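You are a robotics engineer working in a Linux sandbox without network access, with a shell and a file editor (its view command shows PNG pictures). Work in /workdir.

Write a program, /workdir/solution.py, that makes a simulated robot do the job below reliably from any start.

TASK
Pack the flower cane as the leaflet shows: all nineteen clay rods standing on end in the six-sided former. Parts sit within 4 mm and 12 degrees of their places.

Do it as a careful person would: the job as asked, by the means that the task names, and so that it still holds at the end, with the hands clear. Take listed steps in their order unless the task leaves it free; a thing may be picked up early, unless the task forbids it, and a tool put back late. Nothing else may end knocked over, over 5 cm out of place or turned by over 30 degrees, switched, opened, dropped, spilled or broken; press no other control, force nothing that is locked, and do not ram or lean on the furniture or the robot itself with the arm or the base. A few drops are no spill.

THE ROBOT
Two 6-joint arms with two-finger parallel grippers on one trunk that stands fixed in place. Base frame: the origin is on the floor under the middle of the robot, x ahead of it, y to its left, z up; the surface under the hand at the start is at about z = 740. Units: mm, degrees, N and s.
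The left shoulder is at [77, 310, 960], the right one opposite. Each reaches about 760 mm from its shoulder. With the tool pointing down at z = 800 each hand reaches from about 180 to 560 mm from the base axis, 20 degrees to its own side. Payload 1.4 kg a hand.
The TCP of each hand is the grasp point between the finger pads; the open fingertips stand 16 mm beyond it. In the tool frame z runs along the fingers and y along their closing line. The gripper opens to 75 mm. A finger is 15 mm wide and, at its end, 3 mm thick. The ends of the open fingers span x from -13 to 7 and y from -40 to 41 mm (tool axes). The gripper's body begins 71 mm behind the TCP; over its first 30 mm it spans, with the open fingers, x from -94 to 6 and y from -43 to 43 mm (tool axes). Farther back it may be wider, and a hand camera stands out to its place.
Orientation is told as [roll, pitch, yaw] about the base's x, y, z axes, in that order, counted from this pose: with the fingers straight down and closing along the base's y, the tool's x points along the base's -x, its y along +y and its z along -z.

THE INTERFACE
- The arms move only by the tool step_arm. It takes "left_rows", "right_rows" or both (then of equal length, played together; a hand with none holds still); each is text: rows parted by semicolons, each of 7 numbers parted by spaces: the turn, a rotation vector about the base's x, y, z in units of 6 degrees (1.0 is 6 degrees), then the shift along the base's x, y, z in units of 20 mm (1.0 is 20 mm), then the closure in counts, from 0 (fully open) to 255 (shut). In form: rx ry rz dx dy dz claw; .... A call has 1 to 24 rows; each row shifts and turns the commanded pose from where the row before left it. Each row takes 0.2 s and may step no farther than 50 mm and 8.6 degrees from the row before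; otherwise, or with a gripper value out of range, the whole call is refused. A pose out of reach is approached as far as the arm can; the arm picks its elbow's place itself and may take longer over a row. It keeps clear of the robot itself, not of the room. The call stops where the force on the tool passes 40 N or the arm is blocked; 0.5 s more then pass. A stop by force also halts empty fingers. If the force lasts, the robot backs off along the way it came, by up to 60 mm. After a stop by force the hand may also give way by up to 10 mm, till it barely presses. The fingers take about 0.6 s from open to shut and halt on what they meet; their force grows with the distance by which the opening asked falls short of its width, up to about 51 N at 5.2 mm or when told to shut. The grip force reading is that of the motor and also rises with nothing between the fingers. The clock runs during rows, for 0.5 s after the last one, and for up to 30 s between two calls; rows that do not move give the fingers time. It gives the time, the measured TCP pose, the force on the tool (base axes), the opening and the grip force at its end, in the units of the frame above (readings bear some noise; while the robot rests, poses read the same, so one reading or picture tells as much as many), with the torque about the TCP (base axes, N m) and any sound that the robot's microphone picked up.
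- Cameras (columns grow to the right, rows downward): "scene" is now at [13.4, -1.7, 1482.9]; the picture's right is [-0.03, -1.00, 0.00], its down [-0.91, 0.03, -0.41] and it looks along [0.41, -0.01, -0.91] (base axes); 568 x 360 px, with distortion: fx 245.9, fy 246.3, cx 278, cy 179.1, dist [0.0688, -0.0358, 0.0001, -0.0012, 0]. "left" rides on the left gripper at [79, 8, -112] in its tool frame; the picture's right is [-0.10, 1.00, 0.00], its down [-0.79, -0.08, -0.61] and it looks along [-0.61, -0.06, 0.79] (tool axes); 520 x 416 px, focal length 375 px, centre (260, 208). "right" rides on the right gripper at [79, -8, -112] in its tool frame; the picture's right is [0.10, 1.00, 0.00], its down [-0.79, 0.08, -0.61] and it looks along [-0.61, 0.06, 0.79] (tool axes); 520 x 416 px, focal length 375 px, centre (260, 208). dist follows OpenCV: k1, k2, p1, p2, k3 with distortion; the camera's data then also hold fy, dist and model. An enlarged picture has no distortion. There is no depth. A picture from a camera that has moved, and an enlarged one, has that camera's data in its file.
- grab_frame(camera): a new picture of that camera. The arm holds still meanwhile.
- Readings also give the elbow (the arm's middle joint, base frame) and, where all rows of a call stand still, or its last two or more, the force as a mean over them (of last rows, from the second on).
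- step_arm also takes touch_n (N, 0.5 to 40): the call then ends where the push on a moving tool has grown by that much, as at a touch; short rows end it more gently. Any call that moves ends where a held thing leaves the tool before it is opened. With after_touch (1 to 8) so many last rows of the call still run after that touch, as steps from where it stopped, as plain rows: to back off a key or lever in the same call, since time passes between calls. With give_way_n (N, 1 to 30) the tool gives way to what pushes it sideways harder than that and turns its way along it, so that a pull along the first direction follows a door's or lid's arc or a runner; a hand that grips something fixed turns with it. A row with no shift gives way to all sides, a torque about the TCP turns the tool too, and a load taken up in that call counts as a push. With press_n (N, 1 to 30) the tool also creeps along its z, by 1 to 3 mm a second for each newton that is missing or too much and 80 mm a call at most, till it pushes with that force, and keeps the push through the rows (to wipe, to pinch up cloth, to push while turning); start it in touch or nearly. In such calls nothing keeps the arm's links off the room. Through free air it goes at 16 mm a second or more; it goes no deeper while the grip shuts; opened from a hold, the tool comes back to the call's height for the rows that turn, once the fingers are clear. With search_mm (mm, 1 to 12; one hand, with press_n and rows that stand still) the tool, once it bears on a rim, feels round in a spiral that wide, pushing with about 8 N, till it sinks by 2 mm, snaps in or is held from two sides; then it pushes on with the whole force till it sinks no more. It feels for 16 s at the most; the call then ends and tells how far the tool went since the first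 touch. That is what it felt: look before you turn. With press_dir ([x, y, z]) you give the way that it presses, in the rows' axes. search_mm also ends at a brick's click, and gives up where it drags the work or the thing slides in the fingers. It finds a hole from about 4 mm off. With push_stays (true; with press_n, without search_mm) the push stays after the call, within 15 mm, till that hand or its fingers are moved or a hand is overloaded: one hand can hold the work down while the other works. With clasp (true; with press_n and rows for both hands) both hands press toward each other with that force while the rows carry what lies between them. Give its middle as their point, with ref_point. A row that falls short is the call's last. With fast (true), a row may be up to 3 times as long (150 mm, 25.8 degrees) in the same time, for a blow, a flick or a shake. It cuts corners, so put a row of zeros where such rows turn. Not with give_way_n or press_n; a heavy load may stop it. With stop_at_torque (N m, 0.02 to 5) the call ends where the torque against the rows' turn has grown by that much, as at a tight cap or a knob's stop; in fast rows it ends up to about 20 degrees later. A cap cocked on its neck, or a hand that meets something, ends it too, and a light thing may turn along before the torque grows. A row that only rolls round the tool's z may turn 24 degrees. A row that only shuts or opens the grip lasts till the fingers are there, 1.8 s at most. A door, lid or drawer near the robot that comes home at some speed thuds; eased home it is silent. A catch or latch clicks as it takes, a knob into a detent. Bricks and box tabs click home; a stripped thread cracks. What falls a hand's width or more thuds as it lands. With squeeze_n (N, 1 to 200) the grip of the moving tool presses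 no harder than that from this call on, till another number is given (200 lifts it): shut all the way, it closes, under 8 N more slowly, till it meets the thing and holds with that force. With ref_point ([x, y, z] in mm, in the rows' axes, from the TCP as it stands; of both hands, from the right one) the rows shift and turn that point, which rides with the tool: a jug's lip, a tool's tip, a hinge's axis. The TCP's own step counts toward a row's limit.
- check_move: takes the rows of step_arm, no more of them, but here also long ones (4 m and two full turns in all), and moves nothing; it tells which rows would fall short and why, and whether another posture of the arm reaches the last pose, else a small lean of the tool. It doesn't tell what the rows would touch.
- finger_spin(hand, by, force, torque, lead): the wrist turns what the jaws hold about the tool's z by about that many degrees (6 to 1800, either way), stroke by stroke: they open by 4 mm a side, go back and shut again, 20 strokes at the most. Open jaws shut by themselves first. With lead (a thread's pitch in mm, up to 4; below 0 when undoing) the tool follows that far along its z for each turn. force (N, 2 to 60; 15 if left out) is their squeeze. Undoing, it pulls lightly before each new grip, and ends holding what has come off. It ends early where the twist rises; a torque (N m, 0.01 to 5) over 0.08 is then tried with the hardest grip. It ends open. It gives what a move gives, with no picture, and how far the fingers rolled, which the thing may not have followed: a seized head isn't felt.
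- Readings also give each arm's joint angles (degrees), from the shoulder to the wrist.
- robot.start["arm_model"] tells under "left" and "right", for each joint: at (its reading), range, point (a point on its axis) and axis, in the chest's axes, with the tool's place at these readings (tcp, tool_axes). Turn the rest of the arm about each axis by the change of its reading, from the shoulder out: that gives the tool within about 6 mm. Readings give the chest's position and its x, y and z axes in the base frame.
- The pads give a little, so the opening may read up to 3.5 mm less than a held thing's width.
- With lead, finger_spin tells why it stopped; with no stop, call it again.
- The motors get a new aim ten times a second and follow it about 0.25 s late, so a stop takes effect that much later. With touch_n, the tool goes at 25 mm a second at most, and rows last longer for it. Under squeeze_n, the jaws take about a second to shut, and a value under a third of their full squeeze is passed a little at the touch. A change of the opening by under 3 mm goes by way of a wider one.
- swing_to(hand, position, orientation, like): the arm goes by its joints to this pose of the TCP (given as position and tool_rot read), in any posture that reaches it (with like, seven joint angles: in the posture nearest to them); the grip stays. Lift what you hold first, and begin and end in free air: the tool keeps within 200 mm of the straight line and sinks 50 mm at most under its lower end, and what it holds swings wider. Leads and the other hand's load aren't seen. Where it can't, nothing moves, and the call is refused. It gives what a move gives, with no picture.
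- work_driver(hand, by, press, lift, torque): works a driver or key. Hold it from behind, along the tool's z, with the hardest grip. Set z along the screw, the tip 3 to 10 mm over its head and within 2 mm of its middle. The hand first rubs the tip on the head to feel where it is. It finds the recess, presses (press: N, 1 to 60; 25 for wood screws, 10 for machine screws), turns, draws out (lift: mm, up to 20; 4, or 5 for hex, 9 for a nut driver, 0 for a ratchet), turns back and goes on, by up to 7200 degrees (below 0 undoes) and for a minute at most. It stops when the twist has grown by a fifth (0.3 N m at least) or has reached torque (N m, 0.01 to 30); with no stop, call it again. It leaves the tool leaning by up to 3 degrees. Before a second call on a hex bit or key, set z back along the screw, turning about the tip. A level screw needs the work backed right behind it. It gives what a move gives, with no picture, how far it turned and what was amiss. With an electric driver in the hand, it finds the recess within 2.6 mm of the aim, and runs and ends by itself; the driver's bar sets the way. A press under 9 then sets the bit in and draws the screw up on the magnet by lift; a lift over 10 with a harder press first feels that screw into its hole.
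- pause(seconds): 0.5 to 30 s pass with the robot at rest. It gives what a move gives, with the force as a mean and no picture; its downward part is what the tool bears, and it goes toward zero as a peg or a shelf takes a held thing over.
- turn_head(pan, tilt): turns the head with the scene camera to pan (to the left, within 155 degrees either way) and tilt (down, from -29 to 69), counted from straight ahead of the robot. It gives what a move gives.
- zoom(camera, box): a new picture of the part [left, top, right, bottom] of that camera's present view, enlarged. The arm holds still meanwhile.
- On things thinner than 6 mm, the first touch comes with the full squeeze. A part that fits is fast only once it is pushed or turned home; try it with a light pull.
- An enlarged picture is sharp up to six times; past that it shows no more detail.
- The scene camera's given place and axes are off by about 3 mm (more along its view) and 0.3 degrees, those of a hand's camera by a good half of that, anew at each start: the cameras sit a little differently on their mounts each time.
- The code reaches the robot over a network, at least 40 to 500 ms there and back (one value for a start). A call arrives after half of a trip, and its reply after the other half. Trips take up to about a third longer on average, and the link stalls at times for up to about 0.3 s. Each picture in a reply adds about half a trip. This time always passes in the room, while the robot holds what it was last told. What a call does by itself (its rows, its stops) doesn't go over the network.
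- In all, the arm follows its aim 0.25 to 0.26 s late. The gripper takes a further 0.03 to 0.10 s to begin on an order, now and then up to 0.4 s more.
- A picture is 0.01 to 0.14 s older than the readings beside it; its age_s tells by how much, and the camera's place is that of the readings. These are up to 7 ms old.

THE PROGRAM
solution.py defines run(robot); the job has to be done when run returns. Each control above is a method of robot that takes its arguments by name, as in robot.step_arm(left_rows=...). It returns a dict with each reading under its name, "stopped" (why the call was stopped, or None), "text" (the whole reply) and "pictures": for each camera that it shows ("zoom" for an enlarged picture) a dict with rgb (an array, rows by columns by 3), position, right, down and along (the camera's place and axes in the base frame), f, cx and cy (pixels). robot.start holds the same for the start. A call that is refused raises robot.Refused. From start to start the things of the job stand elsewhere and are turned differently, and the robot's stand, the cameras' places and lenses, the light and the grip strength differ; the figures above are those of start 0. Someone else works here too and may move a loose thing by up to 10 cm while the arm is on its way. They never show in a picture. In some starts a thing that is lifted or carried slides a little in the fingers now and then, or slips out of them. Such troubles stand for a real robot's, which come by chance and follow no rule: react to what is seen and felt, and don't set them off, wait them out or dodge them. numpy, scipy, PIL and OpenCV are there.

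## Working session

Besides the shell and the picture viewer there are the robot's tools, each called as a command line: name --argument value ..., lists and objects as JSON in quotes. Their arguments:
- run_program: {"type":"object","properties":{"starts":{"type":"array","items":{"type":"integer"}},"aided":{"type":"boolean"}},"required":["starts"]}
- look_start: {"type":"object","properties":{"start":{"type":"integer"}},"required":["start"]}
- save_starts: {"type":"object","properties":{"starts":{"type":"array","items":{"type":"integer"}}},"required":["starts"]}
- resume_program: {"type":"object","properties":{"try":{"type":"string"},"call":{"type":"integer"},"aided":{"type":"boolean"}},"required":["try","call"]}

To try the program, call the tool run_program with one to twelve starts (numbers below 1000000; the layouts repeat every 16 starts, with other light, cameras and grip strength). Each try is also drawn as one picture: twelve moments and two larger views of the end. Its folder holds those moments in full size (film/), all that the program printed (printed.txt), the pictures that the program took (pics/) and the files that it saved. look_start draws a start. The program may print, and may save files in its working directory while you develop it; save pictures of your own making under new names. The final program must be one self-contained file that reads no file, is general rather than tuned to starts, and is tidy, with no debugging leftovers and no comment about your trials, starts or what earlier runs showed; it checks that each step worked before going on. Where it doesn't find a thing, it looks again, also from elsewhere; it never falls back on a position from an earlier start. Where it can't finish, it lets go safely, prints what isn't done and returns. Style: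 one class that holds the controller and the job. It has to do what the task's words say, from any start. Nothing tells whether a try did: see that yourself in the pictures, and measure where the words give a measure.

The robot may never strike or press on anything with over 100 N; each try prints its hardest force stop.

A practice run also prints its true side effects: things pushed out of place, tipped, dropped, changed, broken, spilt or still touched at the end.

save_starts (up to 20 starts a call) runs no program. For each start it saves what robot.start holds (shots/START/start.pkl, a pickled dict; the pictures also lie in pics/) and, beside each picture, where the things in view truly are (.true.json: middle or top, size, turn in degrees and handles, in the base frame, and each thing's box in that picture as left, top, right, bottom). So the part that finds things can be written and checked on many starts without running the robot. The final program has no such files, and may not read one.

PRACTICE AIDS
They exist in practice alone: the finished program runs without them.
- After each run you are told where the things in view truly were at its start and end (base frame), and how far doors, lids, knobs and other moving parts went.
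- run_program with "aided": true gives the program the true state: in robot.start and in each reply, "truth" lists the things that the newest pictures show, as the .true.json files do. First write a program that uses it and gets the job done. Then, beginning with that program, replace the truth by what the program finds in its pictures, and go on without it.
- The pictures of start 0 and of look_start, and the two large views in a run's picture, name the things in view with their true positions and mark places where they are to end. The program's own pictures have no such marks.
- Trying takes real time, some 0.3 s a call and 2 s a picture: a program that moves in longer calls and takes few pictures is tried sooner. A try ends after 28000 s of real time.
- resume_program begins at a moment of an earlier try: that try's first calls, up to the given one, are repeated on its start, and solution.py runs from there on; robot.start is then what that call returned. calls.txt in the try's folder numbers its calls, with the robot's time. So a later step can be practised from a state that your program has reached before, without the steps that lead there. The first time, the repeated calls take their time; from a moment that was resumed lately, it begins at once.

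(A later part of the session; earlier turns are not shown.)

```bash
cd /workdir; sed -n 1,420p src/d_job.py
```

```text
# ---------------------------------------------------------------- the job

SQUEEZE, TOUCH = 6., 3.5
EMPTY_GAP = 5.
JAW_PLAY, TIGHT_PLAY = 15., 9.
STAGING_COST = 4.5
SETBACKS, MENDS = 30, 4
LEAST_BEND, WIDE_TURN = 5., 18.

# For each kind: how far beyond its place a rod is pushed outward, and by how much it may fall short of that
# or be off to the side when it is let go.
SEATING = {"filler": (.6, 1.1, .65), "leaf": (1., 1.6, .9), "petal": (2., 2., 1.1), "centre": (0., 1.5, 1.5)}

# A packed rod is mended if it is farther inward, outward, aside or up than this, or more tilted or turned.
# Until the cane is whole, the rods have to leave room for those that follow.
FAULTS = {"filler": (1.5, 4, 5, 3, 7, 5), "leaf": (1.5, 4, 3.3, 3, 7, 6), "petal": (1, 4, 3, 3, 7, 7)}
LAST_FAULTS = (3.5, 3.5, 3.5, 3, 9, 11)

# How far outward of its place the fingers centre to pinch a rod, and their gap then: a petal is pinched
# together with the filler behind it.
PINCHES = {"filler": (.6, 14.4), "leaf": (1., 26.9), "petal": (8.7, 33.7)}


def raised(T, by):
    return shift(z=by) @ T


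def make_aim(hand, frame, *bounds):
    """A pose for the hand, with bounds along and about the axes of a frame that rides with it."""
    return Record(hand=hand, frame=frame, bounds=np.array(bounds, float))


def make_rod(kind, T):
    """A rod at this pose. It is sure once a hand's camera has measured it there."""
    return Record(kind=kind, pose=right_way_up(T), sure=False)


class CanePacker:
    """Controls both arms and packs the cane. A step that goes wrong raises RuntimeError."""

    def __init__(self, robot):
        self.robot = robot
        self.arms = [self.make_arm("left", 1), self.make_arm("right", -1)]
        self.former = None
        self.cards, self.clutter, self.spots, self.loose, self.misses = [], [], [], [], []
        self.setbacks = 0
        self.slots = [Record(kind=kind, place=place, rod=None, mends=0) for kind, place in slot_poses()]

    def make_arm(self, side, sign):
        start = self.robot.start
        arm = Record(side=side, sign=sign, shoulder=np.array([60., 300 * sign, 960]), claw=0, held=None, failures=[],
                     errors=USUAL_ERRORS.copy(), spread=np.diag(ERROR_SPREAD ** 2), lag=USUAL_LAG.copy(),
                     wound=np.zeros(6), gains=np.ones(3), parked=False, calibrated=False)
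        self.read(arm, start)
        arm.command = arm.reading.copy()
        tips = forward(arm, arm.reading)[0] @ shift(*TCP_TO_TIPS)
        arm.camera = invert(tips) @ make_view(start["pictures"][side], arm.gains).pose
        return arm

    # ------------------------------------------------------------ moving

    @staticmethod
    def read(arm, reply):
        """Takes the joint angles from a reply, sharpened with its reading of the TCP."""
        j, s = reply[arm.side + "_joint angles"], -arm.sign
        joints = np.array([s * j[0], j[1], j[3] - 90, j[4] - 90, s * (90 - j[5]), -s * j[6]])
        rotation = Rotation.from_euler("xyz", reply[arm.side + "_tool_rot"], degrees=True).as_matrix()
        told, reckoned = pose(rotation @ FINGERS_DOWN, reply[arm.side + "_position"]), forward(arm, joints)[0]
        weights = np.array([.5, .5, .5, 1, 1, 1])
        J = difference(forward(arm, joints + .01 * np.eye(6))[0], reckoned).T / .01 * weights[:, None]
        arm.reading = joints + np.linalg.solve(J.T @ J + np.eye(6), J.T @ (weights * difference(told, reckoned)))
        arm.gap, arm.upthrust = reply[arm.side + "_finger_gap"], reply[arm.side + "_force"][2]

    def follow(self, arm, reply, commands):
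        """Notes where the arm has got to. A link that wasn't driven stays, while its motor moves in the gear's play."""
        before, lead = arm.reading, commands - link_angles(arm)
        low, high = .8 * arm.lag[::-1] * loading(arm, before)
        self.read(arm, reply)
        arm.command = commands[-1]
        arm.wound = np.where(((lead > low) & (lead < high)).all(0),
                             np.clip(arm.wound + (arm.reading - before) / USUAL_ERRORS[WINDUP], -1, 1),
                             np.tanh((arm.command - arm.reading) / GEAR_PLAY))
        self.forget(arm, difference(forward(arm, arm.reading)[0], forward(arm, before)[0]))
        self.time = reply["time"]  #D

    def resync(self, arm):
        """Sets the commanded pose outright to where the arm rests, since rows only add to it and their sum drifts."""
        command = link_angles(arm) + arm.lag.mean(0)
        T = forward(arm, command)[0]
        angles = Rotation.from_matrix(T[:3, :3] @ FINGERS_DOWN).as_euler("xyz", degrees=True)
        try:
            reply = self.robot.swing_to(hand=arm.side, position=T[:3, 3].tolist(), orientation=angles.tolist())
            self.follow(arm, reply, command[None])
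        except self.robot.Refused as refusal:
            print(f"The {arm.side} arm keeps its command: {refusal}")

    def send(self, arm, commands, **options):
        """Plays joint commands as rows of step_arm."""
        path = [arm.command]
        for command in commands:
            step = difference(forward(arm, command)[0], forward(arm, path[-1])[0])
            count = 1 + int(max(np.linalg.norm(step[:3]) / 44, np.linalg.norm(step[3:]) / 7.8))
            path += list(np.linspace(path[-1], command, count + 1)[1:])
        for first in range(0, len(path) - 1, 24):
            batch = np.array(path[first:first + 25])
            tools = forward(arm, batch)[0]
            steps = difference(tools[1:], tools[:-1])
            rows = ";".join(" ".join(f"{v:.5f}" for v in (*step[3:] / 6, *step[:3] / 20)) + f" {arm.claw}"
                            for step in steps)
            reply = self.robot.step_arm(**{arm.side + "_rows": rows}, **options)
            self.follow(arm, reply, batch[1:])
            arm.parked = False
            if reply["stopped"] or np.abs(arm.command - arm.reading).max() > 6:
                self.log("STOP", reply["stopped"], arm.command - arm.reading, reply[arm.side + "_force"], reply["text"][-300:])  #D
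                arm.command = arm.reading.copy()
                self.resync(arm)
                raise RuntimeError(f"the {arm.side} arm stopped: {reply['stopped'] or 'it fell short'}")

    @staticmethod
    def forget(arm, step):
        """What was learnt about one posture fades as the hand leaves it."""
        keep = np.ones(len(arm.errors))
        keep[NEARBY] = math.exp(-.01 - np.linalg.norm(step[:3]) / 300 - np.linalg.norm(step[3:]) / 50)
        arm.errors = arm.errors * keep
        arm.spread = arm.spread * np.outer(keep, keep) + np.diag((1 - keep ** 2) * ERROR_SPREAD ** 2)

    @staticmethod
    def route(arm, waypoints, stride):
        """Link angles, one set a row, from where the arm is through the waypoints."""
        path = [link_angles(arm)]
        for goal in waypoints:
            tools = forward(arm, np.linspace(path[-1], goal, 9))[0]
            steps = difference(tools[1:], tools[:-1])
            size = max(np.linalg.norm(steps[:, :3], axis=1).max() / stride,
                       np.linalg.norm(steps[:, 3:], axis=1).max() / 6.5)
            path += list(np.linspace(path[-1], goal, math.ceil(8 * size) + 2)[1:])

    def move(self, arm, waypoints, stride=34., free=True):
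        """Goes through link angles. Each joint is commanded ahead of its goal by its lag, which is learnt
        anew where the arm is free of contact. At the end the lead is eased, so that nothing creeps on."""
        path = self.route(arm, waypoints, stride)
        path = np.vstack([path[:-1], path[-2] + np.outer((.45, .8, 1), path[-1] - path[-2])])
        load = loading(arm, path[-1])
        lag = arm.lag * load
        way, run, leads = np.zeros(6), np.zeros(6), []
        for step in np.diff(path, axis=0):
            run = np.where(step * run < -1e-6, step, run + step)
            way = np.where(np.abs(step) > 1e-3, np.sign(step), way)
            leads.append(np.select([way > 0, way < 0], lag, lag.mean(0)))
        last = path[-1] + leads[-1]
        eased = last - np.r_[0, np.full(5, .6)] * (leads[-1] - lag.mean(0))
        commands = np.vstack([path[0] + .85 * leads[0], path[1:] + leads, last, last, last, eased])
        self.send(arm, np.clip(commands, JOINT_LIMITS[0] + .3, JOINT_LIMITS[1] - .3))
        self.moves.append((arm.side, run, way, lag, last - link_angles(arm), path[-1] - link_angles(arm), free, path[-1], stride))  #D
        if free:
            arm.lag += .15 * (path[-1] - link_angles(arm)) / load * [run > LEAST_STEP, run < -LEAST_STEP]
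            arm.lag = USUAL_LAG * np.clip(arm.lag / USUAL_LAG, .1, 2.4)

    @staticmethod
    def check_reach(arm, goals):
        if inverse(arm, tool_pose(arm, goals))[1].min() < LEAST_BEND:
            raise RuntimeError(f"the {arm.side} arm can't reach there")

    def reach(self, arm, *goals, **options):
        """Moves the hand through these poses."""
        self.check_reach(arm, np.array(goals))
        self.move(arm, links_for(arm, np.array(goals)), **options)

    def lift(self, arm, by):
        """Raises the hand: straight up, or by the shoulder alone where the arm is too stretched for that."""
        goal = raised(hand_pose(arm), by)
        straight = inverse(arm, tool_pose(arm, goal))[1] >= LEAST_BEND
        self.move(arm, [links_for(arm, goal) if straight else link_angles(arm) - [0, by / 9, 0, 0, 0, 0]], stride=10)

    @staticmethod
    def miss(arm, aim):
        """How far the hand is from an aim, as shares of its bounds."""
        here = hand_pose(arm) @ invert(aim.hand) @ aim.frame
        return both(aim.frame[:3, :3]).T @ difference(aim.frame, here) / aim.bounds

    def glide(self, arm, aim, free=True):
        """A short, exact move by the joints that work in the arm's plane, by the others, or by all. Joints stick
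        on short steps, so the hand first rocks a little about the aim's frame to give them a run-up. A wide turn
        is made higher up."""
        self.check_reach(arm, aim.hand)
        if np.linalg.norm(difference(aim.hand, hand_pose(arm))[3:]) > WIDE_TURN:
            self.log("  wide turn", difference(aim.hand, hand_pose(arm)))  #D
            self.cross(arm, raised(aim.hand, 15))
        links, exact = link_angles(arm), links_for(arm, aim.hand)
        frames = hand_pose(arm, exact + np.vstack([np.zeros(6), .01 * np.eye(6)])) @ invert(aim.hand) @ aim.frame
        rates, scale = difference(frames[1:], frames[0]).T / .01, both(aim.frame[:3, :3]).T / aim.bounds[:, None]
        error = scale @ (difference(aim.frame, frames[0]) + rates @ (exact - links))
        plane, choices = both(spin(2, links[0])), []
        for group in (IN_PLANE, 1 - IN_PLANE, np.ones(6)):
            step = np.linalg.lstsq(scale @ rates * group, error, rcond=None)[0]
            scatter = scale @ plane * np.array([.75, .55, .9, .15, .15, .15]) * group[[1, 0, 1, 0, 1, 0]]
            choices.append((((error - scale @ rates @ step) ** 2).sum() + (scatter ** 2).sum(), group, step))
        _, group, step = min(choices, key=lambda c: c[0])
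        rocks = np.array(list(itertools.product((0, -1.4, 1.4), (0, -.5, .5, -1, 1), (0, -1.2, 1.2))))
        backs = np.linalg.solve(rates, plane[:, 3:] @ rocks.T).T * group
        short = np.maximum(1.4 - np.abs(step - backs) / LEAST_STEP, 0) * group
        back = backs[(short @ [1, 1, 1.5, 1, 1, .3] + .15 * np.linalg.norm(rocks, axis=1)).argmin()]
        self.move(arm, [links + back] * 2 * int(back.any()) + [links + step], stride=6, free=free)
        self.log("    glide", step, back, "miss", self.miss(arm, aim) * aim.bounds)  #D

    def settle(self, arm, aim, tries, free=True):
        """Corrects the hand's pose until it is within the aim's bounds."""
        for _ in range(tries):
            if np.abs(self.miss(arm, aim)).max() > 1:
                self.glide(arm, aim, free)

    def jaws(self, arm, gap):
        """Opens the fingers to this gap, or shuts them gently at 0, with the arm at ease."""
        self.send(arm, [link_angles(arm) + (arm.lag * loading(arm, arm.reading)).mean(0)])
        arm.claw = int(np.clip(round(255 * (1 - gap / 75)), 0, 255))
        self.send(arm, np.tile(arm.command, (3, 1)), squeeze_n=SQUEEZE)

    def obstacles(self, without=None):
        """Points on everything that stands on the table."""
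        rods = [carry(rod.pose, RODS[rod.kind].skin) for rod in self.rods() if rod is not without]
        former = np.zeros((0, 3)) if self.former is None else carry(self.former, FORMER.skin)
        return np.vstack([*self.clutter, *rods, former])

    def travel(self, arm, goal, gap=None):
        """Takes the hand, with what it holds, to a pose by the lowest way that is clear."""
        for other in self.arms:
            if other is not arm:
                self.park(other)
        self.cross(arm, goal, gap)

    def cross(self, arm, goal, gap=None):
        if gap is not None:
            arm.claw = int(np.clip(round(255 * (1 - gap / 75)), 0, 255))
        solids, points = hand_solids(arm, max(arm.gap, gap or 0)), self.obstacles()
        if arm.held:
            solids.append((carry(arm.held.pose, RODS[arm.held.kind].corners), 0))
        ends, end, found = np.array([hand_pose(arm), goal]), links_for(arm, goal), []
        inward = unit((arm.shoulder - ends[:, :3, 3]) * [1, 1, 0])
        at_ends = clearance(solids, ends, points, TILE_Z)
        for rise, pull in ((0, 0), (20, 0), (40, 10), (70, 30), (40, 70), (110, 70), (90, 140), (160, 160)):
            vias = pose(None, rise * UP + pull * inward) @ ends
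            usable = np.isfinite(strain(arm, vias)) & (rise > 0)
            waypoints = [*links_for(arm, vias)[usable], end]
            poses = hand_pose(arm, self.route(arm, waypoints, 20))
            need = np.minimum(at_ends[:, None] - 2 + .3 * apart(ends[:, None], poses), 16).min(0)
            found.append(((clearance(solids, poses, points, TILE_Z) - need).min(), waypoints))
            if found[-1][0] >= 0:
                break
        self.log("  travel", len(found), round(max(f[0] for f in found), 1), at_ends)  #D
        self.move(arm, max(found, key=lambda f: f[0])[1])

    def park(self, arm):
        if not arm.parked:
            self.cross(arm, level_pose(40 * arm.sign, 0, (170, 520 * arm.sign, 985)))
            arm.parked = True

    def withdraw(self):
        for arm in self.arms:
            self.park(arm)

    # ------------------------------------------------------------ seeing

    def rods(self):
        return self.loose + [slot.rod for slot in self.packed()]

    def packed(self):
        return [slot for slot in self.slots if slot.rod]

    def stock(self, kind):
        return [rod for rod in self.loose if rod.kind == kind]

    def in_former(self, rod):
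        return apart(rod.pose, self.former) < WALL_OUTER + 10

    def empty_slot(self, kind):
        return next(slot for slot in self.slots if slot.kind == kind and not slot.rod)

    def missing(self, kind):
        """How many rods of a kind are known neither in the former nor on the table."""
        return sum(slot.kind == kind and not slot.rod for slot in self.slots) - len(self.stock(kind))

    def look(self, arm, around=None):
        """A picture from the hand, enlarged round these points of the base frame if any are given."""
        camera = hand_pose(arm) @ arm.camera
        if around is None:
            picture = self.robot.grab_frame(camera=arm.side)["pictures"][arm.side]
        else:
            wide = make_view(self.robot.start["pictures"][arm.side], arm.gains)
            spots = np.clip(pixels(wide, carry(invert(camera), around)), 0, wide.size)
            half = wide.size * np.clip((np.ptp(spots, axis=0) / wide.size).max(), .28, .95) / 2
            middle = np.clip((spots.min(0) + spots.max(0)) / 2, half, wide.size - half)
            frame = np.r_[middle - half, middle + half].astype(int).tolist()
            picture = self.robot.zoom(camera=arm.side, box=frame)["pictures"]["zoom"]
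        view = make_view(picture, arm.gains)
        view.pose = camera
        for corners in finger_corners(arm.gap) + BODY[:1]:
            block(view, carry(invert(arm.camera), corners))
        return view

    @staticmethod
    def learn(arm, view, seen, truth, information):
        """Updates the arm's errors from a thing that was seen at one pose and truly is at another."""
        relative, before = invert(hand_pose(arm)) @ seen, arm.errors
        noise = np.linalg.inv(information) + np.linalg.inv(firmness(.12, .06))
        for _ in range(3):
            seen = hand_pose(arm) @ relative
            J = sensitivity(arm, seen)
            K = arm.spread @ J.T @ np.linalg.inv(J @ arm.spread @ J.T + noise)
            arm.errors = before + K @ (difference(truth, seen) + J @ (arm.errors - before))
        arm.spread = arm.spread - K @ J @ arm.spread
        view.pose = hand_pose(arm) @ arm.camera
        return hand_pose(arm) @ relative

    def survey(self):
        """Finds the former, the leaflets and the loose rods with the head's camera, turned a little otherwise
        after each setback."""
        self.withdraw()
        pan, tilt = ((0, 57), (6, 55), (-6, 59), (-5, 54), (5, 60))[self.setbacks % 5]
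        self.robot.turn_head(pan=pan, tilt=tilt)
        picture = self.robot.grab_frame(camera="scene")["pictures"]["scene"]
        gains = colour_gains(make_view(picture, np.ones(3)))
        whole, parts = make_view(picture, gains), []
        for x, y in itertools.product((570, 320), (0, 390, -390)):
            half = whole.size / 6
            middle = np.clip(shows(whole, (x, y, TILE_Z + HALF)), half, whole.size - half)
            frame = np.r_[middle - half, middle + half].astype(int).tolist()
            parts.append(make_view(self.robot.zoom(camera="scene", box=frame)["pictures"]["zoom"], gains))
        if self.former is None:
            contrast, T = spot_former(whole)
            view = min(parts, key=lambda part: np.abs(shows(part, T[:3, 3]) / part.size - .5).max())
            fit = track(view, FORMER, T, firmness([8, 8, .05], [.05, .05, 5]), (6, 4, 3, 2))
            if contrast < .35 or fit.support < .3:
                raise RuntimeError("the former isn't in view")
            self.former = pose(spin(2, heading(fit.pose)), (*fit.pose[:2, 3], FLOOR_Z))
        self.cards = max(spot_leaflets(whole), self.cards, key=len)
        self.clutter = [card_points(card) for card in self.cards] + spot_barrels(whole, self.former)
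        self.spots = level_spots(whole, self.former)
        self.loose = [rod for rod in self.loose
                      if self.in_former(rod) and all(rod is not miss for miss in self.misses)]
        cane = carry(self.former, prism(regular(56, 6), 10, 2 * HALF))
        for kind in KINDS:
            found = [(fit - .25 * sum(miss.kind == kind and apart(miss.pose, T) < 15 for miss in self.misses), T)
                     for view in parts if self.missing(kind) > 0
                     for fit, T in spot_rods(view, kind, paint(self.decoys(view), shows(view, cane)))]
            for fit, T in sorted(found, key=lambda f: -f[0]):
                if fit > .3 and self.missing(kind) > 0 and all(apart(T, rod.pose) > 14 for rod in self.stock(kind)):
                    self.loose.append(make_rod(kind, T))
        self.log("survey", self.former[:2, 3], heading(self.former), len(self.loose), len(self.spots), [(r.kind, r.pose[:3, 3]) for r in self.loose if not stands(r.pose)])  #D

    def decoys(self, view):
        """Where things show in a picture that have the colours of clay but aren't: the leaflets and the extruder."""
        mask = np.zeros_like(view.covered)
        for thing in self.clutter:
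            points = carry(invert(view.pose), thing)
            if (points[:, 2] > 60).any():
                paint(mask, pixels(view, points[points[:, 2] > 60]))
        return mask

    def face(self, arm, target, yaw):
        """Turns the hand's camera on a point, from the side that the yaw gives. Tells whether there was room."""
        bearing = math.degrees(math.atan2(*(target - arm.shoulder)[1::-1]))
        tilts, ranges = (a.ravel() for a in np.meshgrid(np.arange(-10, 46, 5), np.arange(240, 540, 15)))
        poses = level_pose(bearing + yaw, tilts, target)
        poses[:, :3, 3] -= poses[:, :3, :3] @ arm.camera[:3, 3] + (poses[:, :3, :3] @ [-.4, 0, .92]) * ranges[:, None]
        cost = strain(arm, poses) + ranges / 40 + ((tilts - 15) / 20) ** 2
        cost[clearance(hand_solids(arm, 75), poses, self.obstacles(), TILE_Z) < 25] = np.inf
        if np.isfinite(cost.min()):
            self.travel(arm, poses[cost.argmin()], 75)
        return np.isfinite(cost.min())

    def calibrate(self, arm):
        """Learns where the fingertips are in the hand's picture, and the arm's errors from views of the former."""
        self.travel(arm, level_pose(-25 * arm.sign, 0, (290, 170 * arm.sign, 880)), 75)
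        arm.gains = arm.gains * colour_gains(self.look(arm))
        for step in range(4):
            view = self.look(arm)
            view.blockers, fingers, hand = [], fingers_shape(arm.gap), hand_pose(arm)
            fit = track(view, fingers, hand, firmness(4, .15), (9, 6, 4, 3, 2, 2))
            self.log("fingers", fit.support, (invert(hand) @ fit.pose)[:3, 3])  #D
            self.draw(view, fingers, fit.pose)  #D
            if fit.support > .7 - .03 * self.setbacks:
                arm.camera = invert(pose(hand[:3, :3], fit.pose[:3, 3])) @ view.pose
                break
            self.cross(arm, level_pose(-25 * arm.sign, 0, (250 + 40 * step, 40 * step * arm.sign, 880)))
        else:
            raise RuntimeError(f"the {arm.side} fingertips can't be made out")
        seen = 0
        for yaw in (0, 55, -55, 25, -25):
            if seen < 3 and self.face(arm, self.former[:3, 3], yaw):
                seen += self.sight_former(arm, self.look(arm))
        if not seen:
            raise RuntimeError(f"the {arm.side} hand doesn't find the former")
        arm.calibrated = True
        self.log("calibrated", arm.side, arm.errors)  #D

    def sight_former(self, arm, view):
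        """Fixes the hand's pose from the former and the rods in it. Tells whether they were made out."""
        packed = [slot.rod for slot in self.packed() if slot.rod.sure]
        thing = joined([(FORMER, np.eye(4))] + [(RODS[rod.kind], invert(self.former) @ rod.pose) for rod in packed])
        others = [planes @ invert(rod.pose) for rod in self.rods() for planes in RODS[rod.kind].solids
                  if apart(rod.pose, self.former) < 170 and all(rod is not other for other in packed)]
        spread = doubt(arm, self.former)
        prior = np.linalg.inv(6 * spread + np.linalg.inv(firmness(1, .3)))
        scale = view.focal[0] / np.linalg.norm(view.pose[:3, 3] - self.former[:3, 3])
        reach = 3 * scale * math.sqrt(np.trace(spread[:3, :3]))
        fits = []
        for attempt in range(3):
            if attempt == 0 and reach > 8:
                continue
            start = lock_on(view, thing, self.former, round(min(reach + 10, 60) * attempt)) if attempt else self.former
            fits.append(track(view, thing, start, prior, (7, 5, 3, 2, 2), others, self.former))
            if fits[-1].support > .6:
                break
        fit = max(fits, key=lambda f: f.support)
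        self.log("  former", len(fits), round(reach), round(fit.support, 2), fit.count, difference(fit.pose, self.former))  #D
        self.draw(view, thing, fit.pose, others)  #D
        if fit.support < .4 or fit.count < 35:
```

```bash
cd /workdir; sed -n 420,820p src/d_job.py
```

```text
        if fit.support < .4 or fit.count < 35:
            return False
        self.learn(arm, view, fit.pose, self.former, fit.information + prior)
        return True

    def solids_near(self, T, without=None):
        solids = [planes @ invert(self.former) for planes in FORMER.solids] if apart(T, self.former) < 130 else []
        return solids + [planes @ invert(rod.pose) for rod in self.rods()
                         if rod is not without and apart(rod.pose, T) < 90 for planes in RODS[rod.kind].solids]

    def sight_rod(self, arm, rod):
        """Measures a loose rod with the hand's camera."""
        view, T, others = self.look(arm), rod.pose, self.solids_near(rod.pose, rod)
        reach = min(7 + 2.5 * math.sqrt(np.trace(doubt(arm, T)[:2, :2])), 26)
        guesses = [T] if rod.sure else rest_poses(rod.kind, *T[:2, 3], heights(rod.kind, T)[0], not stands(T))
        fits = fit_resting(view, rod.kind, guesses, reach, others)[:1]
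        self.log("  fits", rod.kind, [(round(float(f.support), 2), round(heading(f.pose)) if stands(f.pose) else "ly") for f in fits])  #D
        if not fits or fits[0].support < .65:
            fit = fit_askew(view, self.unknown_clay(view, rod.kind, rod), rod.kind, [T[:3, 3]], reach, others)
            self.log("  askew", round(fit.support, 2), fit.count, round(tilt_of(fit.pose)), fit.pose[:3, 3])  #D
            if fit.support > max([.5] + [level.support + .15 for level in fits]) and apart(fit.pose, T) < reach + 10:
                fits = [fit]
        if not fits or not convincing(fits[0]):
            self.misses.append(rod)
            raise RuntimeError(f"the {rod.kind} rod isn't where it was")
        self.draw(view, RODS[rod.kind], fits[0].pose, others)  #D
        rod.pose = right_way_up(pale_inward(view, rod.kind, fits[0].pose, T))
        self.log("  rod", round(reach), difference(rod.pose, T))  #D
        if not rod.sure:
            rod.pose = self.learn(arm, view, rod.pose, pose(rod.pose[:3, :3], T[:3, 3]), firmness([3, 3, 3], 50))
        rod.sure = True

    def unknown_clay(self, view, kind, without=None):
        """The clay of one kind in a picture, less that of the known rods and of the decoys."""
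        known = self.decoys(view)
        for rod in self.stock(kind) + [slot.rod for slot in self.packed() if slot.kind == kind and slot.rod.sure]:
            corners = carry(invert(view.pose) @ rod.pose, RODS[kind].corners * (1.05 if rod.sure else 1.35))
            if rod is not without and corners[:, 2].min() > 40:
                paint(known, pixels(view, corners))
        evidence = clay_patch(view, kind)
        return np.where(known, np.minimum(evidence, 0), evidence)

    def sight_held(self, arm, firm):
        """Measures how the rod sits in the fingers. Tells whether it was made out."""
        rod, hand = arm.held, hand_pose(arm)
        body, T = RODS[rod.kind], hand @ rod.pose
        view, others = self.look(arm, carry(T, 1.35 * body.corners)), self.solids_near(T)
        axes = both(hand[:3, :3])
        prior = axes @ firmness([4, 1, 4], [1.5, 8, 2.5 if firm else 6]) @ axes.T
        fits = [] if firm else [track(view, body, T, prior, (12, 8, 5, 3, 2), others)]
        for swings, twists in (((0,), (0,)),
                               (range(-40, 41, 8), range(-30, 31, 15)),
                               (range(-40, 41, 16), range(0, 360, 15))):
            if any(fit.support > .7 for fit in fits):
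                break
            guesses = [hand @ pose(spin(1, a)) @ rod.pose @ pose(spin(2, b)) for a in swings for b in twists]
            for _, _, guess in match_outlines(view, clay_patch(view, rod.kind), rod.kind, guesses, 9)[:4]:
                fits.append(track(view, body, guess, prior, (12, 8, 5, 3, 2), others, pose(guess[:3, :3], T[:3, 3])))
        fit = max(fits, key=lambda f: f.support)
        self.log("  held", len(fits), round(fit.support, 2), fit.count, difference(invert(hand) @ fit.pose, rod.pose), "gap", arm.gap)  #D
        self.draw(view, body, fit.pose, others)  #D
        if fit.support > .45:
            rod.pose = invert(hand) @ pale_inward(view, rod.kind, fit.pose, T)
            if rod.kind == "petal" and np.abs(hand @ rod.pose - fit.pose).max() > .1: self.log("MEND twist of held petal")  #D
        return fit.support > .45

    def check_held(self, arm, view):
        """Measures the held rod anew if a picture doesn't show it where it sat."""
        rod = arm.held
        if arm.gap < EMPTY_GAP:
            raise RuntimeError(f"the {rod.kind} rod has slipped out")
        T = hand_pose(arm) @ rod.pose
        fit = track(view, RODS[rod.kind], T, firmness(1.5, 2), (5, 3, 2), self.solids_near(T))
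        seen, expected = (shows(view, carry(P, RODS[rod.kind].corners)) for P in (fit.pose, T))
        step = np.linalg.norm(seen - expected, axis=1).max()
        self.log("  still held", round(fit.support, 2), fit.count, round(step, 1), difference(fit.pose, T))  #D
        if fit.support < .45 or step > 2.5:
            self.sight_held(arm, False)

    def sight_all(self, arm):
        """Fixes the poses of the hand over the former, and of the rod if it holds one."""
        view = self.look(arm)
        if arm.held:
            self.check_held(arm, view)
            block(view, carry(invert(arm.camera) @ arm.held.pose, RODS[arm.held.kind].corners))
        if not self.sight_former(arm, view):
            raise RuntimeError("the former can't be made out")

    def inspect(self, arm, slots):
        """Measures the rods in these slots from where the hand is. Gives the slots whose rods weren't made out."""
        view = self.look(arm, carry(self.former, prism(regular(50, 6), 15, 2 * HALF)))
        if not self.sight_former(arm, view):
            return slots
        unseen = []
        for slot in sorted(slots, key=lambda slot: slot.rod.sure):
            rod, place = slot.rod, self.former @ slot.place
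            fit = fit_packed(view, slot.kind, rod.pose, place, self.solids_near(rod.pose, rod))
            was = rod.pose  #D
            if not rod.sure: self.draw(view, RODS[slot.kind], fit.pose, self.solids_near(rod.pose, rod))  #D
            if convincing(fit):
                T = fit.pose if tilt_of(fit.pose) > 7 else pose(spin(2, heading(fit.pose)), fit.pose[:3, 3])
                rod.pose = T if heights(slot.kind, T)[0] > FLOOR_Z + 3 else grounded(view, slot.kind, T, FLOOR_Z)
            else:
                unseen.append(slot)
            if not rod.sure or np.abs(difference(rod.pose, was)[:2]).max() > .8 or (fit.visible >= 40 and fit.support < .5): self.log("  placed" if not rod.sure else "   other", slot.kind, round(heading(slot.place)), round(fit.support, 2), fit.count, difference(invert(place) @ rod.pose, np.eye(4)), "dz %.1f" % (fit.pose[2, 3] - rod.pose[2, 3]))  #D
            rod.sure = convincing(fit) or (rod.sure and fit.visible < 40)
        return unseen

    def viewpoints(self):
        """Arms and yaws from which the former can be looked at, the arm that is out first."""
        arms = sorted(self.arms, key=lambda arm: (arm.parked, -arm.sign * self.former[1, 3]))
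        yaws = np.roll((0, 60, -60, 30, -30), -self.setbacks)
        return [(arm, yaw) for arm in arms for yaw in yaws[:2]]

    def review(self, slots):
        """Looks at the rods in these slots from several sides, until each has been made out."""
        for arm, yaw in self.viewpoints():
            if slots and self.face(arm, self.former[:3, 3] + 20 * UP, yaw):
                slots = self.inspect(arm, slots)
        for slot in slots:
            slot.rod.sure = False

    def lost(self, kind):
        return self.missing(kind) + sum(slot.kind == kind and not slot.rod.sure for slot in self.packed())

    def search(self, kinds, views):
        """Looks with the hands' cameras, from each (arm, target, yaw) in turn, until no rod of these kinds is lost."""
        for arm, target, yaw in views:
            if any(self.lost(kind) > 0 for kind in kinds) and self.face(arm, target, yaw):
                view = self.look(arm)
                if np.linalg.norm(target[:2] - self.former[:2, 3]) < 60:
                    self.sight_former(arm, view)
                for kind in kinds:
                    for pixel in blobs_of(self.unknown_clay(view, kind), 150)[:4]:
                        if self.lost(kind) > 0:
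                            self.sight_stray(arm, kind, [on_level(view, pixel, z) for z in (TILE_Z + 12, FLOOR_Z + 40)])

    def search_former(self, kinds):
        self.search(sorted(kinds, key=KINDS.index), [(arm, self.former[:3, 3], yaw) for arm, yaw in self.viewpoints()])

    def search_table(self, kind):
        """Sweeps the table for a rod that the head's camera hasn't found. A vain sweep weighs as several setbacks."""
        self.search([kind], [(self.arms[y < 0], np.array([x, y, TILE_Z]), 30 * (self.setbacks % 3 - 1))
                             for y in range(540, -541, -180) for x in (300, 450, 600)])
        self.misses = []
        self.setbacks += 7 * (not self.stock(kind))

    def sight_stray(self, arm, kind, places):
        """Looks closely at clay that no known rod accounts for. A rod that stands near a slot counts as in it."""
        view = self.look(arm, places[0] + box(-50 * np.ones(3), 50 * np.ones(3)))
        slots = [slot for slot in self.slots if slot.kind == kind and not (slot.rod and slot.rod.sure)]
        others = [planes @ invert(self.former) for planes in FORMER.solids]
        others += [planes @ invert(rod.pose) for rod in self.rods() if rod.sure for planes in RODS[rod.kind].solids]
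        fits = [fit_askew(view, self.unknown_clay(view, kind), kind, places, 16, others)]
        if np.linalg.norm(places[-1][:2] - self.former[:2, 3]) < WALL_INNER:
            fits += [fit for fit in fit_standing(view, kind, places[-1], others) if fit.support > .55]
        fit = max(fits, key=lambda f: f.support * f.count / (f.count + 20) - (overlap(kind, f.pose, others) >= 3.5))
        self.log("  stray", kind, round(fit.support, 2), fit.count, round(tilt_of(fit.pose)), fit.pose[:3, 3])  #D
        self.draw(view, RODS[kind], fit.pose, others)  #D
        rod = make_rod(kind, pale_inward(view, kind, fit.pose, fit.pose))
        silhouette = paint(np.zeros_like(view.covered), shows(view, carry(rod.pose, RODS[kind].corners)))
        in_sight = (silhouette & view.covered).sum() < .4 * silhouette.sum()
        resting_on_something = TABLE_Z - 9 < heights(kind, rod.pose)[0] < FLOOR_Z + 6 + 2 * HALF * self.in_former(rod)
        self.log("  overlap", overlap(kind, rod.pose, others), in_sight)  #D
        if not (convincing(fit) and in_sight and resting_on_something and overlap(kind, rod.pose, others) < 3.5):
            return
        for other in self.stock(kind) + [slot.rod for slot in self.packed() if slot.rod.sure]:
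            if np.linalg.norm(other.pose[:3, 3] - rod.pose[:3, 3]) < (13 if other.sure else 20):
                if not other.sure and fit.support > .75:
                    other.pose = rod.pose
                return
        for slot in slots:
            step = difference(rod.pose, self.former @ slot.place)
            fits_in = kind in ("petal", "centre") or abs(step[5]) < 30
            if np.linalg.norm(step[:3]) < 11 and tilt_of(rod.pose) < 35 and fits_in:
                slot.rod, rod.sure = rod, True
                return
        self.loose.append(rod)
        if self.missing(kind) < 0:
            min((slot for slot in slots if slot.rod), key=lambda slot: apart(slot.rod.pose, rod.pose)).rod = None

    # ------------------------------------------------------------ planning

    def open_slots(self):
        """The slots that may be filled next. Petals go round the ring, so that only the last is tight."""
        empty = [slot for slot in self.slots if not slot.rod]
        empty = [slot for slot in empty if slot.kind == empty[0].kind]
        placed = [slot.place for slot in self.slots if slot.rod and slot.kind == "petal"]
        if empty and empty[0].kind == "petal" and placed:
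            return [slot for slot in empty if any(apart(slot.place, other) < 25 for other in placed)]
        return empty

    def room_for(self, arm, poses, gap, without, ground):
        """The room that the hand has at these poses."""
        points = self.obstacles(without)
        near = points[np.linalg.norm(points[:, None, :2] - poses[:, :2, 3], axis=2).min(1) < 260]
        return clearance(hand_solids(arm, gap), poses, near, ground)

    @staticmethod
    def wariness(arm, poses):
        """Poses like those at which a step went wrong cost more."""
        return sum(3 * ((apart(poses, failed) < 25) & (np.linalg.norm(difference(poses, failed)[:, 3:], axis=1) < 25))
                   for failed in arm.failures)

    def grip_costs(self, arm, poses, widths, play, without, ground, costs):
        """Adds the cost of tight room to the costs of hand poses."""
        costs = costs + self.wariness(arm, poses)
        for width in np.unique(widths.round()):
            k = np.flatnonzero(np.isfinite(costs) & (widths.round() == width))
            if len(k):
                room = np.minimum(self.room_for(arm, poses[k], width, without, ground),
                                  self.room_for(arm, poses[k], width + play, without, ground))
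                costs[k] += np.where(room > 1, (np.maximum(5 - room, 0) / 3) ** 2, np.inf)
        return costs

    def pick_costs(self, arm, rod, grips, play):
        poses = rod.pose @ grips.poses
        costs = np.maximum(strain(arm, poses), strain(arm, raised(poses, 45))) + grips.costs + .5 * lean_cost(poses)
        return self.grip_costs(arm, poses, grips.widths, play, rod, heights(rod.kind, rod.pose)[0], costs)

    def slot_costs(self, arm, slot, grips):
        """For each grip: the cost of filling the slot with it, the rod's pose there, and how far it falls. Only
        among fillers do the fingers have room to go down. Later rods slide the last way between their neighbours,
        which should keep them from tipping along the pads."""
        turns = np.arange(0, 360, 15) if slot.kind == "centre" else np.zeros(1)
        places = self.former @ slot.place @ pose(spin(2, turns))
        poses = places[:, None] @ grips.poses
        costs = np.maximum(strain(arm, raised(poses, 5)), strain(arm, raised(poses, 50))) + lean_cost(poses)
        best, each = costs.argmin(0), np.arange(len(grips.poses))
        poses, costs, drops = poses[best, each], costs[best, each] + grips.costs, np.ones(len(best))
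        if slot.kind != "filler" or any(other.kind == "leaf" for other in self.packed()):
            drops = grip_depths(grips) + 1.8
            others = [(s.kind, s.place) for s in self.slots if s.rod]
            along = 3 * unit(np.cross(grips.poses[:, :3, 1], UP))[:, :2]
            costs += 9 * (np.maximum(*(room_around(slot.kind, slot.place, others, a) for a in (along, -along))) > -.3)
        poses[:, 2, 3] += drops + 2
        return self.grip_costs(arm, poses, grips.widths, TIGHT_PLAY, None, FLOOR_Z, costs), places[best], drops

    def stages(self, rod, slot):
        """Frames on the table at which a rod can be put down on the way to its slot, and the ways it can rest in
        them, each with the cost of what is then left to do and the leans at which it may be let go. A lying rod
        may be laid where it is easier to stand up. A filler needs its wings up for that, and from its broad side
        it gets there in two rolls."""
        others = [other.pose for other in self.loose if other is not rod]
        spots = [s for s in self.spots if all(np.linalg.norm(s[:2] - T[:2, 3]) > 45 for T in others)]
        frames = np.array([pose(spin(2, yaw), s) for s in spots for yaw in range(0, 360, 30)]).reshape(-1, 4, 4)
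        upright = shift(z=HALF)
        grips = grips_on(make_rod(rod.kind, upright))
        left = 30 + np.abs(frames[:, 1, 3] - self.former[1, 3]) / 20
        for arm in self.arms:
            costs = self.slot_costs(arm, slot, grips)[0]
            k = np.argsort(costs)[:40]
            poses = frames[:, None] @ upright @ grips.poses[k]
            left = np.minimum(left, (strain(arm, poses) + .5 * lean_cost(poses) + costs[k]).min(1))
        leans = (0,) if stands(rod.pose) else (0, -4, 4, -8, 8)
        rests = [(upright, left, leans), (upright @ END_OVER_END, left, leans)]
        if stands(rod.pose) or not spots:
            return frames, rests
        side = min(RODS[rod.kind].rests, key=lambda a: rod.pose[2, :3] @ spin(2, a)[:, 0])
        more = self.leaning_costs(rod, frames, 0) + left.min() + 2 * STAGING_COST
        if rod.kind != "filler":
            return frames, rests + [(resting(rod.kind, side), more, (0,))]
        rests.append((resting("filler", 180), more, (0, -12, 12)))
        if side == 0:
            rests += [(resting("filler", slant), np.full(len(frames), more.min() + STAGING_COST), (-55, -45, 45, 55))
                      for slant in RODS["filler"].rests[2:]]
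            rolling = self.leaning_costs(rod, frames, 90) + more.min() + 4 * STAGING_COST
            rests.append((resting("filler", 0), rolling, (0,)))
        return frames, rests

    def leaning_costs(self, rod, frames, yaw):
        """What it costs to take the rod in each frame with a hand that leans far toward this yaw or away from it."""
        best = np.full(len(frames), np.inf)
        for arm, turn in itertools.product(self.arms, (yaw, yaw + 180)):
            poses = frames @ level_pose(turn, 42, (0, 0, 6))
            costs = strain(arm, poses)
            costs[np.argsort(costs)[120:]] = np.inf
            best = np.minimum(best, self.grip_costs(arm, poses, np.full(len(poses), 30), JAW_PLAY, rod, TABLE_Z, costs))
        return best

    def best_staging(self, arm, rod, grips, costs, frames, rests):
        """The cheapest way to put a rod down: its cost, the grip's index, and the rod's poses when it is let go
        and at rest."""
        options = [(np.inf, None, None, None)]
        low_parts = np.vstack([corners for corners, extra in hand_solids(arm, 30) if extra == 5])
        toll = (STAGING_COST + apart(frames, rod.pose) / 400
                + sum(4 * (apart(frames, other.pose) < 65) for other in self.loose if other is not rod))
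        ways = [(rest, left, lean, 1.8 * (lean / max(1, *leans)) ** 2) for rest, left, leans in rests for lean in leans]
        for rest, left, lean, risk in ways:
            hands = rest @ grips.poses @ pose(spin(1, lean))
            hands[:, 2, 3] -= carry(hands @ invert(grips.poses), RODS[rod.kind].corners)[..., 2].min(1)
            usable = ((carry(hands, low_parts)[..., 2].min(1) > 13)
                      & (hands[:, 2, 2] < -.5) & (np.abs(hands[:, 2, 1]) < .3))
            k = np.argsort(np.where(usable, costs, np.inf))[:80]
            k = k[usable[k] & np.isfinite(costs[k])]
            if len(k) and len(frames):
                poses = frames[:, None] @ hands[k]
                total = strain(arm, poses) + .3 * lean_cost(poses) + costs[k] + (left + toll)[:, None] + risk
                i, j = np.unravel_index(np.argsort(total, axis=None)[:150], total.shape)
                total = self.grip_costs(arm, poses[i, j], grips.widths[k[j]], JAW_PLAY, rod, TABLE_Z, total[i, j])
                i, j = i[total.argmin()], j[total.argmin()]
                options.append((total.min(), k[j], poses[i, j] @ invert(grips.poses[k[j]]), frames[i] @ rest))
        return min(options, key=lambda option: option[0])

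    def plan(self, slot, rods, hand=None, play=JAW_PLAY):
        """The cheapest way to bring one of the rods nearer to the slot, or None. Grips near the given hand pose
        come first. Only where they have no room do the fingers open less."""
        plans, picks = [], []
        upright = grips_on(make_rod(slot.kind, np.eye(4)))
        for arm in self.arms:
            there = self.slot_costs(arm, slot, upright)[0]
            for rod in rods:
                grips = grips_on(rod)
                costs = self.pick_costs(arm, rod, grips, play) + .5 * arm.parked
                if hand is not None:
                    turns = np.linalg.norm(difference(rod.pose @ grips.poses, hand)[:, 3:], axis=1)
                    costs += np.minimum(turns / 12, 2.5) + 2 * arm.parked
                picks.append((arm, rod, grips, costs))
                if stands(rod.pose):
                    plans.append(((costs + there).min(), arm, rod, grips, (costs + there).argmin(), True))
        if min((p[0] for p in plans), default=np.inf) > STAGING_COST + 1.5:
            for arm, rod, grips, costs in sorted(picks, key=lambda p: p[3].min())[:3]:
                cost, k, _, _ = self.best_staging(arm, rod, grips, costs, *self.stages(rod, slot))
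                plans.append((cost, arm, rod, grips, k, False))
        if not any(np.isfinite(p[0]) for p in plans):
            return self.plan(slot, rods, hand, TIGHT_PLAY) if play > TIGHT_PLAY else None
        cost, arm, rod, grips, k, direct = min(plans, key=lambda p: p[0])
        self.log("plan", slot.kind, round(heading(slot.place)), arm.side, rod.pose[:3, 3], "cost %.1f width %.1f play %d" % (cost, grips.widths[k], play), direct, "tilt %.0f" % np.degrees(np.arcsin(-(rod.pose @ grips.poses[k])[2, 0])))  #D
        width = grips.widths[k]
        return Record(arm=arm, rod=rod, grip=grips.poses[k], width=width, gap=width + play, direct=direct)

    def plan_removal(self, slot):
        """The plan for the rod in this slot, as if it were a loose one."""
        self.unpack(slot)
        plan = self.plan(slot, self.loose[-1:])
        slot.rod = self.loose.pop()
        return plan

    def next_slot(self):
        """The hardest of the open slots, since each rod that is placed leaves less room; but first one for a rod
        that has fallen into the former out of its turn."""
        slots = self.open_slots()
        for rod in self.loose:
            if self.in_former(rod) and rod.kind != slots[0].kind:
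                return self.empty_slot(rod.kind)
        grips = grips_on(make_rod(slots[0].kind, np.eye(4)))
        return max(slots, key=lambda slot: min(self.slot_costs(arm, slot, grips)[0].min() for arm in self.arms))

    def way_in(self, slot, place):
        """Where the rod goes down with the most room, how much room that is, and where it is then pushed to."""
        back = invert(self.former)
        others = [(s.kind, back @ s.rod.pose) for s in self.slots if s.rod and apart(s.rod.pose, place) < 60]
        offsets = np.stack(np.meshgrid(np.arange(-7, 3.1, .2), np.arange(-5, 5.1, .2)), -1).reshape(-1, 2)
        room = room_around(slot.kind, back @ place, others, offsets)
        k = (np.minimum(room, 2.4) - .12 * np.linalg.norm(offsets, axis=1)).argmax()
        seat = offsets[k] if slot.kind == "centre" else (SEATING[slot.kind][0], offsets[k, 1] * (room[k] < 1.2))
        return place @ shift(*offsets[k]), room[k], place @ shift(*seat)

    def offset(self, slot):
        """A packed rod's shift outward, aside and up from its place, its tilt, and its turn."""
        T = invert(self.former @ slot.place) @ slot.rod.pose
        return *T[:3, 3], tilt_of(T), heading(T) * (slot.kind != "centre")

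    def fault(self, slot, lenient=False):
        """How badly a packed rod sits, as a share of what is put up with."""
        outward, *rest = self.offset(slot)
        limits = LAST_FAULTS if lenient or self.slots[-1].rod else FAULTS[slot.kind]
        return (np.r_[-outward, outward, np.abs(rest)] / limits).max()

    def best_touch(self, poses, costs, tests):
        """The cheapest of these hand poses in the former, with its cost and the arm. Each test is a gap, a rise
        and a rod to leave out, at which the hand needs room."""
        options = []
        for arm in self.arms:
            total = (costs + np.maximum(strain(arm, poses), strain(arm, raised(poses, 32))) + .5 * lean_cost(poses)
                     + self.wariness(arm, poses) + arm.parked)
            k = np.argsort(total)[:250]
            room = np.min([self.room_for(arm, raised(poses[k], rise), gap, rod, FLOOR_Z)
                           for gap, rise, rod in tests], 0)
            total = total[k] + np.where(room > -1.5, np.maximum(2 - room, 0) ** 2, np.inf)
            options.append((total.min(), arm, poses[k[total.argmin()]]))
        return min(options, key=lambda option: option[0])

    def plan_pinch(self, slot):
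        """The cost, the arm, the hand's pose and the opening for closing the fingers across a packed rod."""
        middle, width = PINCHES[slot.kind]
        frame = self.former @ slot.place @ shift(middle)
        inmost = carry(invert(frame) @ slot.rod.pose, RODS[slot.kind].corners)[:, 0].min()
        gap = min(max(-2 * inmost, width) + 6, 75)
        grips = grips_on(make_rod("leaf", np.eye(4))).poses
        grips = grips[np.abs(grips[:, 0, 1]) > .99]
        moves = list(itertools.product((0, -2.5, 2.5), (1, 3, 4.5)))
        poses = np.vstack([frame @ shift(0, aside, rise) @ grips for aside, rise in moves])
        costs = np.repeat([.1 * abs(aside) + .3 * rise for aside, rise in moves], len(grips))
        return *self.best_touch(poses, costs, [(gap, 0, None), (width + 3, 0, slot.rod)]), gap

    def plan_tamp(self, slot):
        """The same for pressing a packed rod down with the shut fingertips."""
        poses = raised(self.former @ slot.place, 6) @ grips_on(make_rod("centre", np.eye(4))).poses
        return *self.best_touch(poses, np.zeros(len(poses)), [(0, 6, slot.rod)]), 0
```

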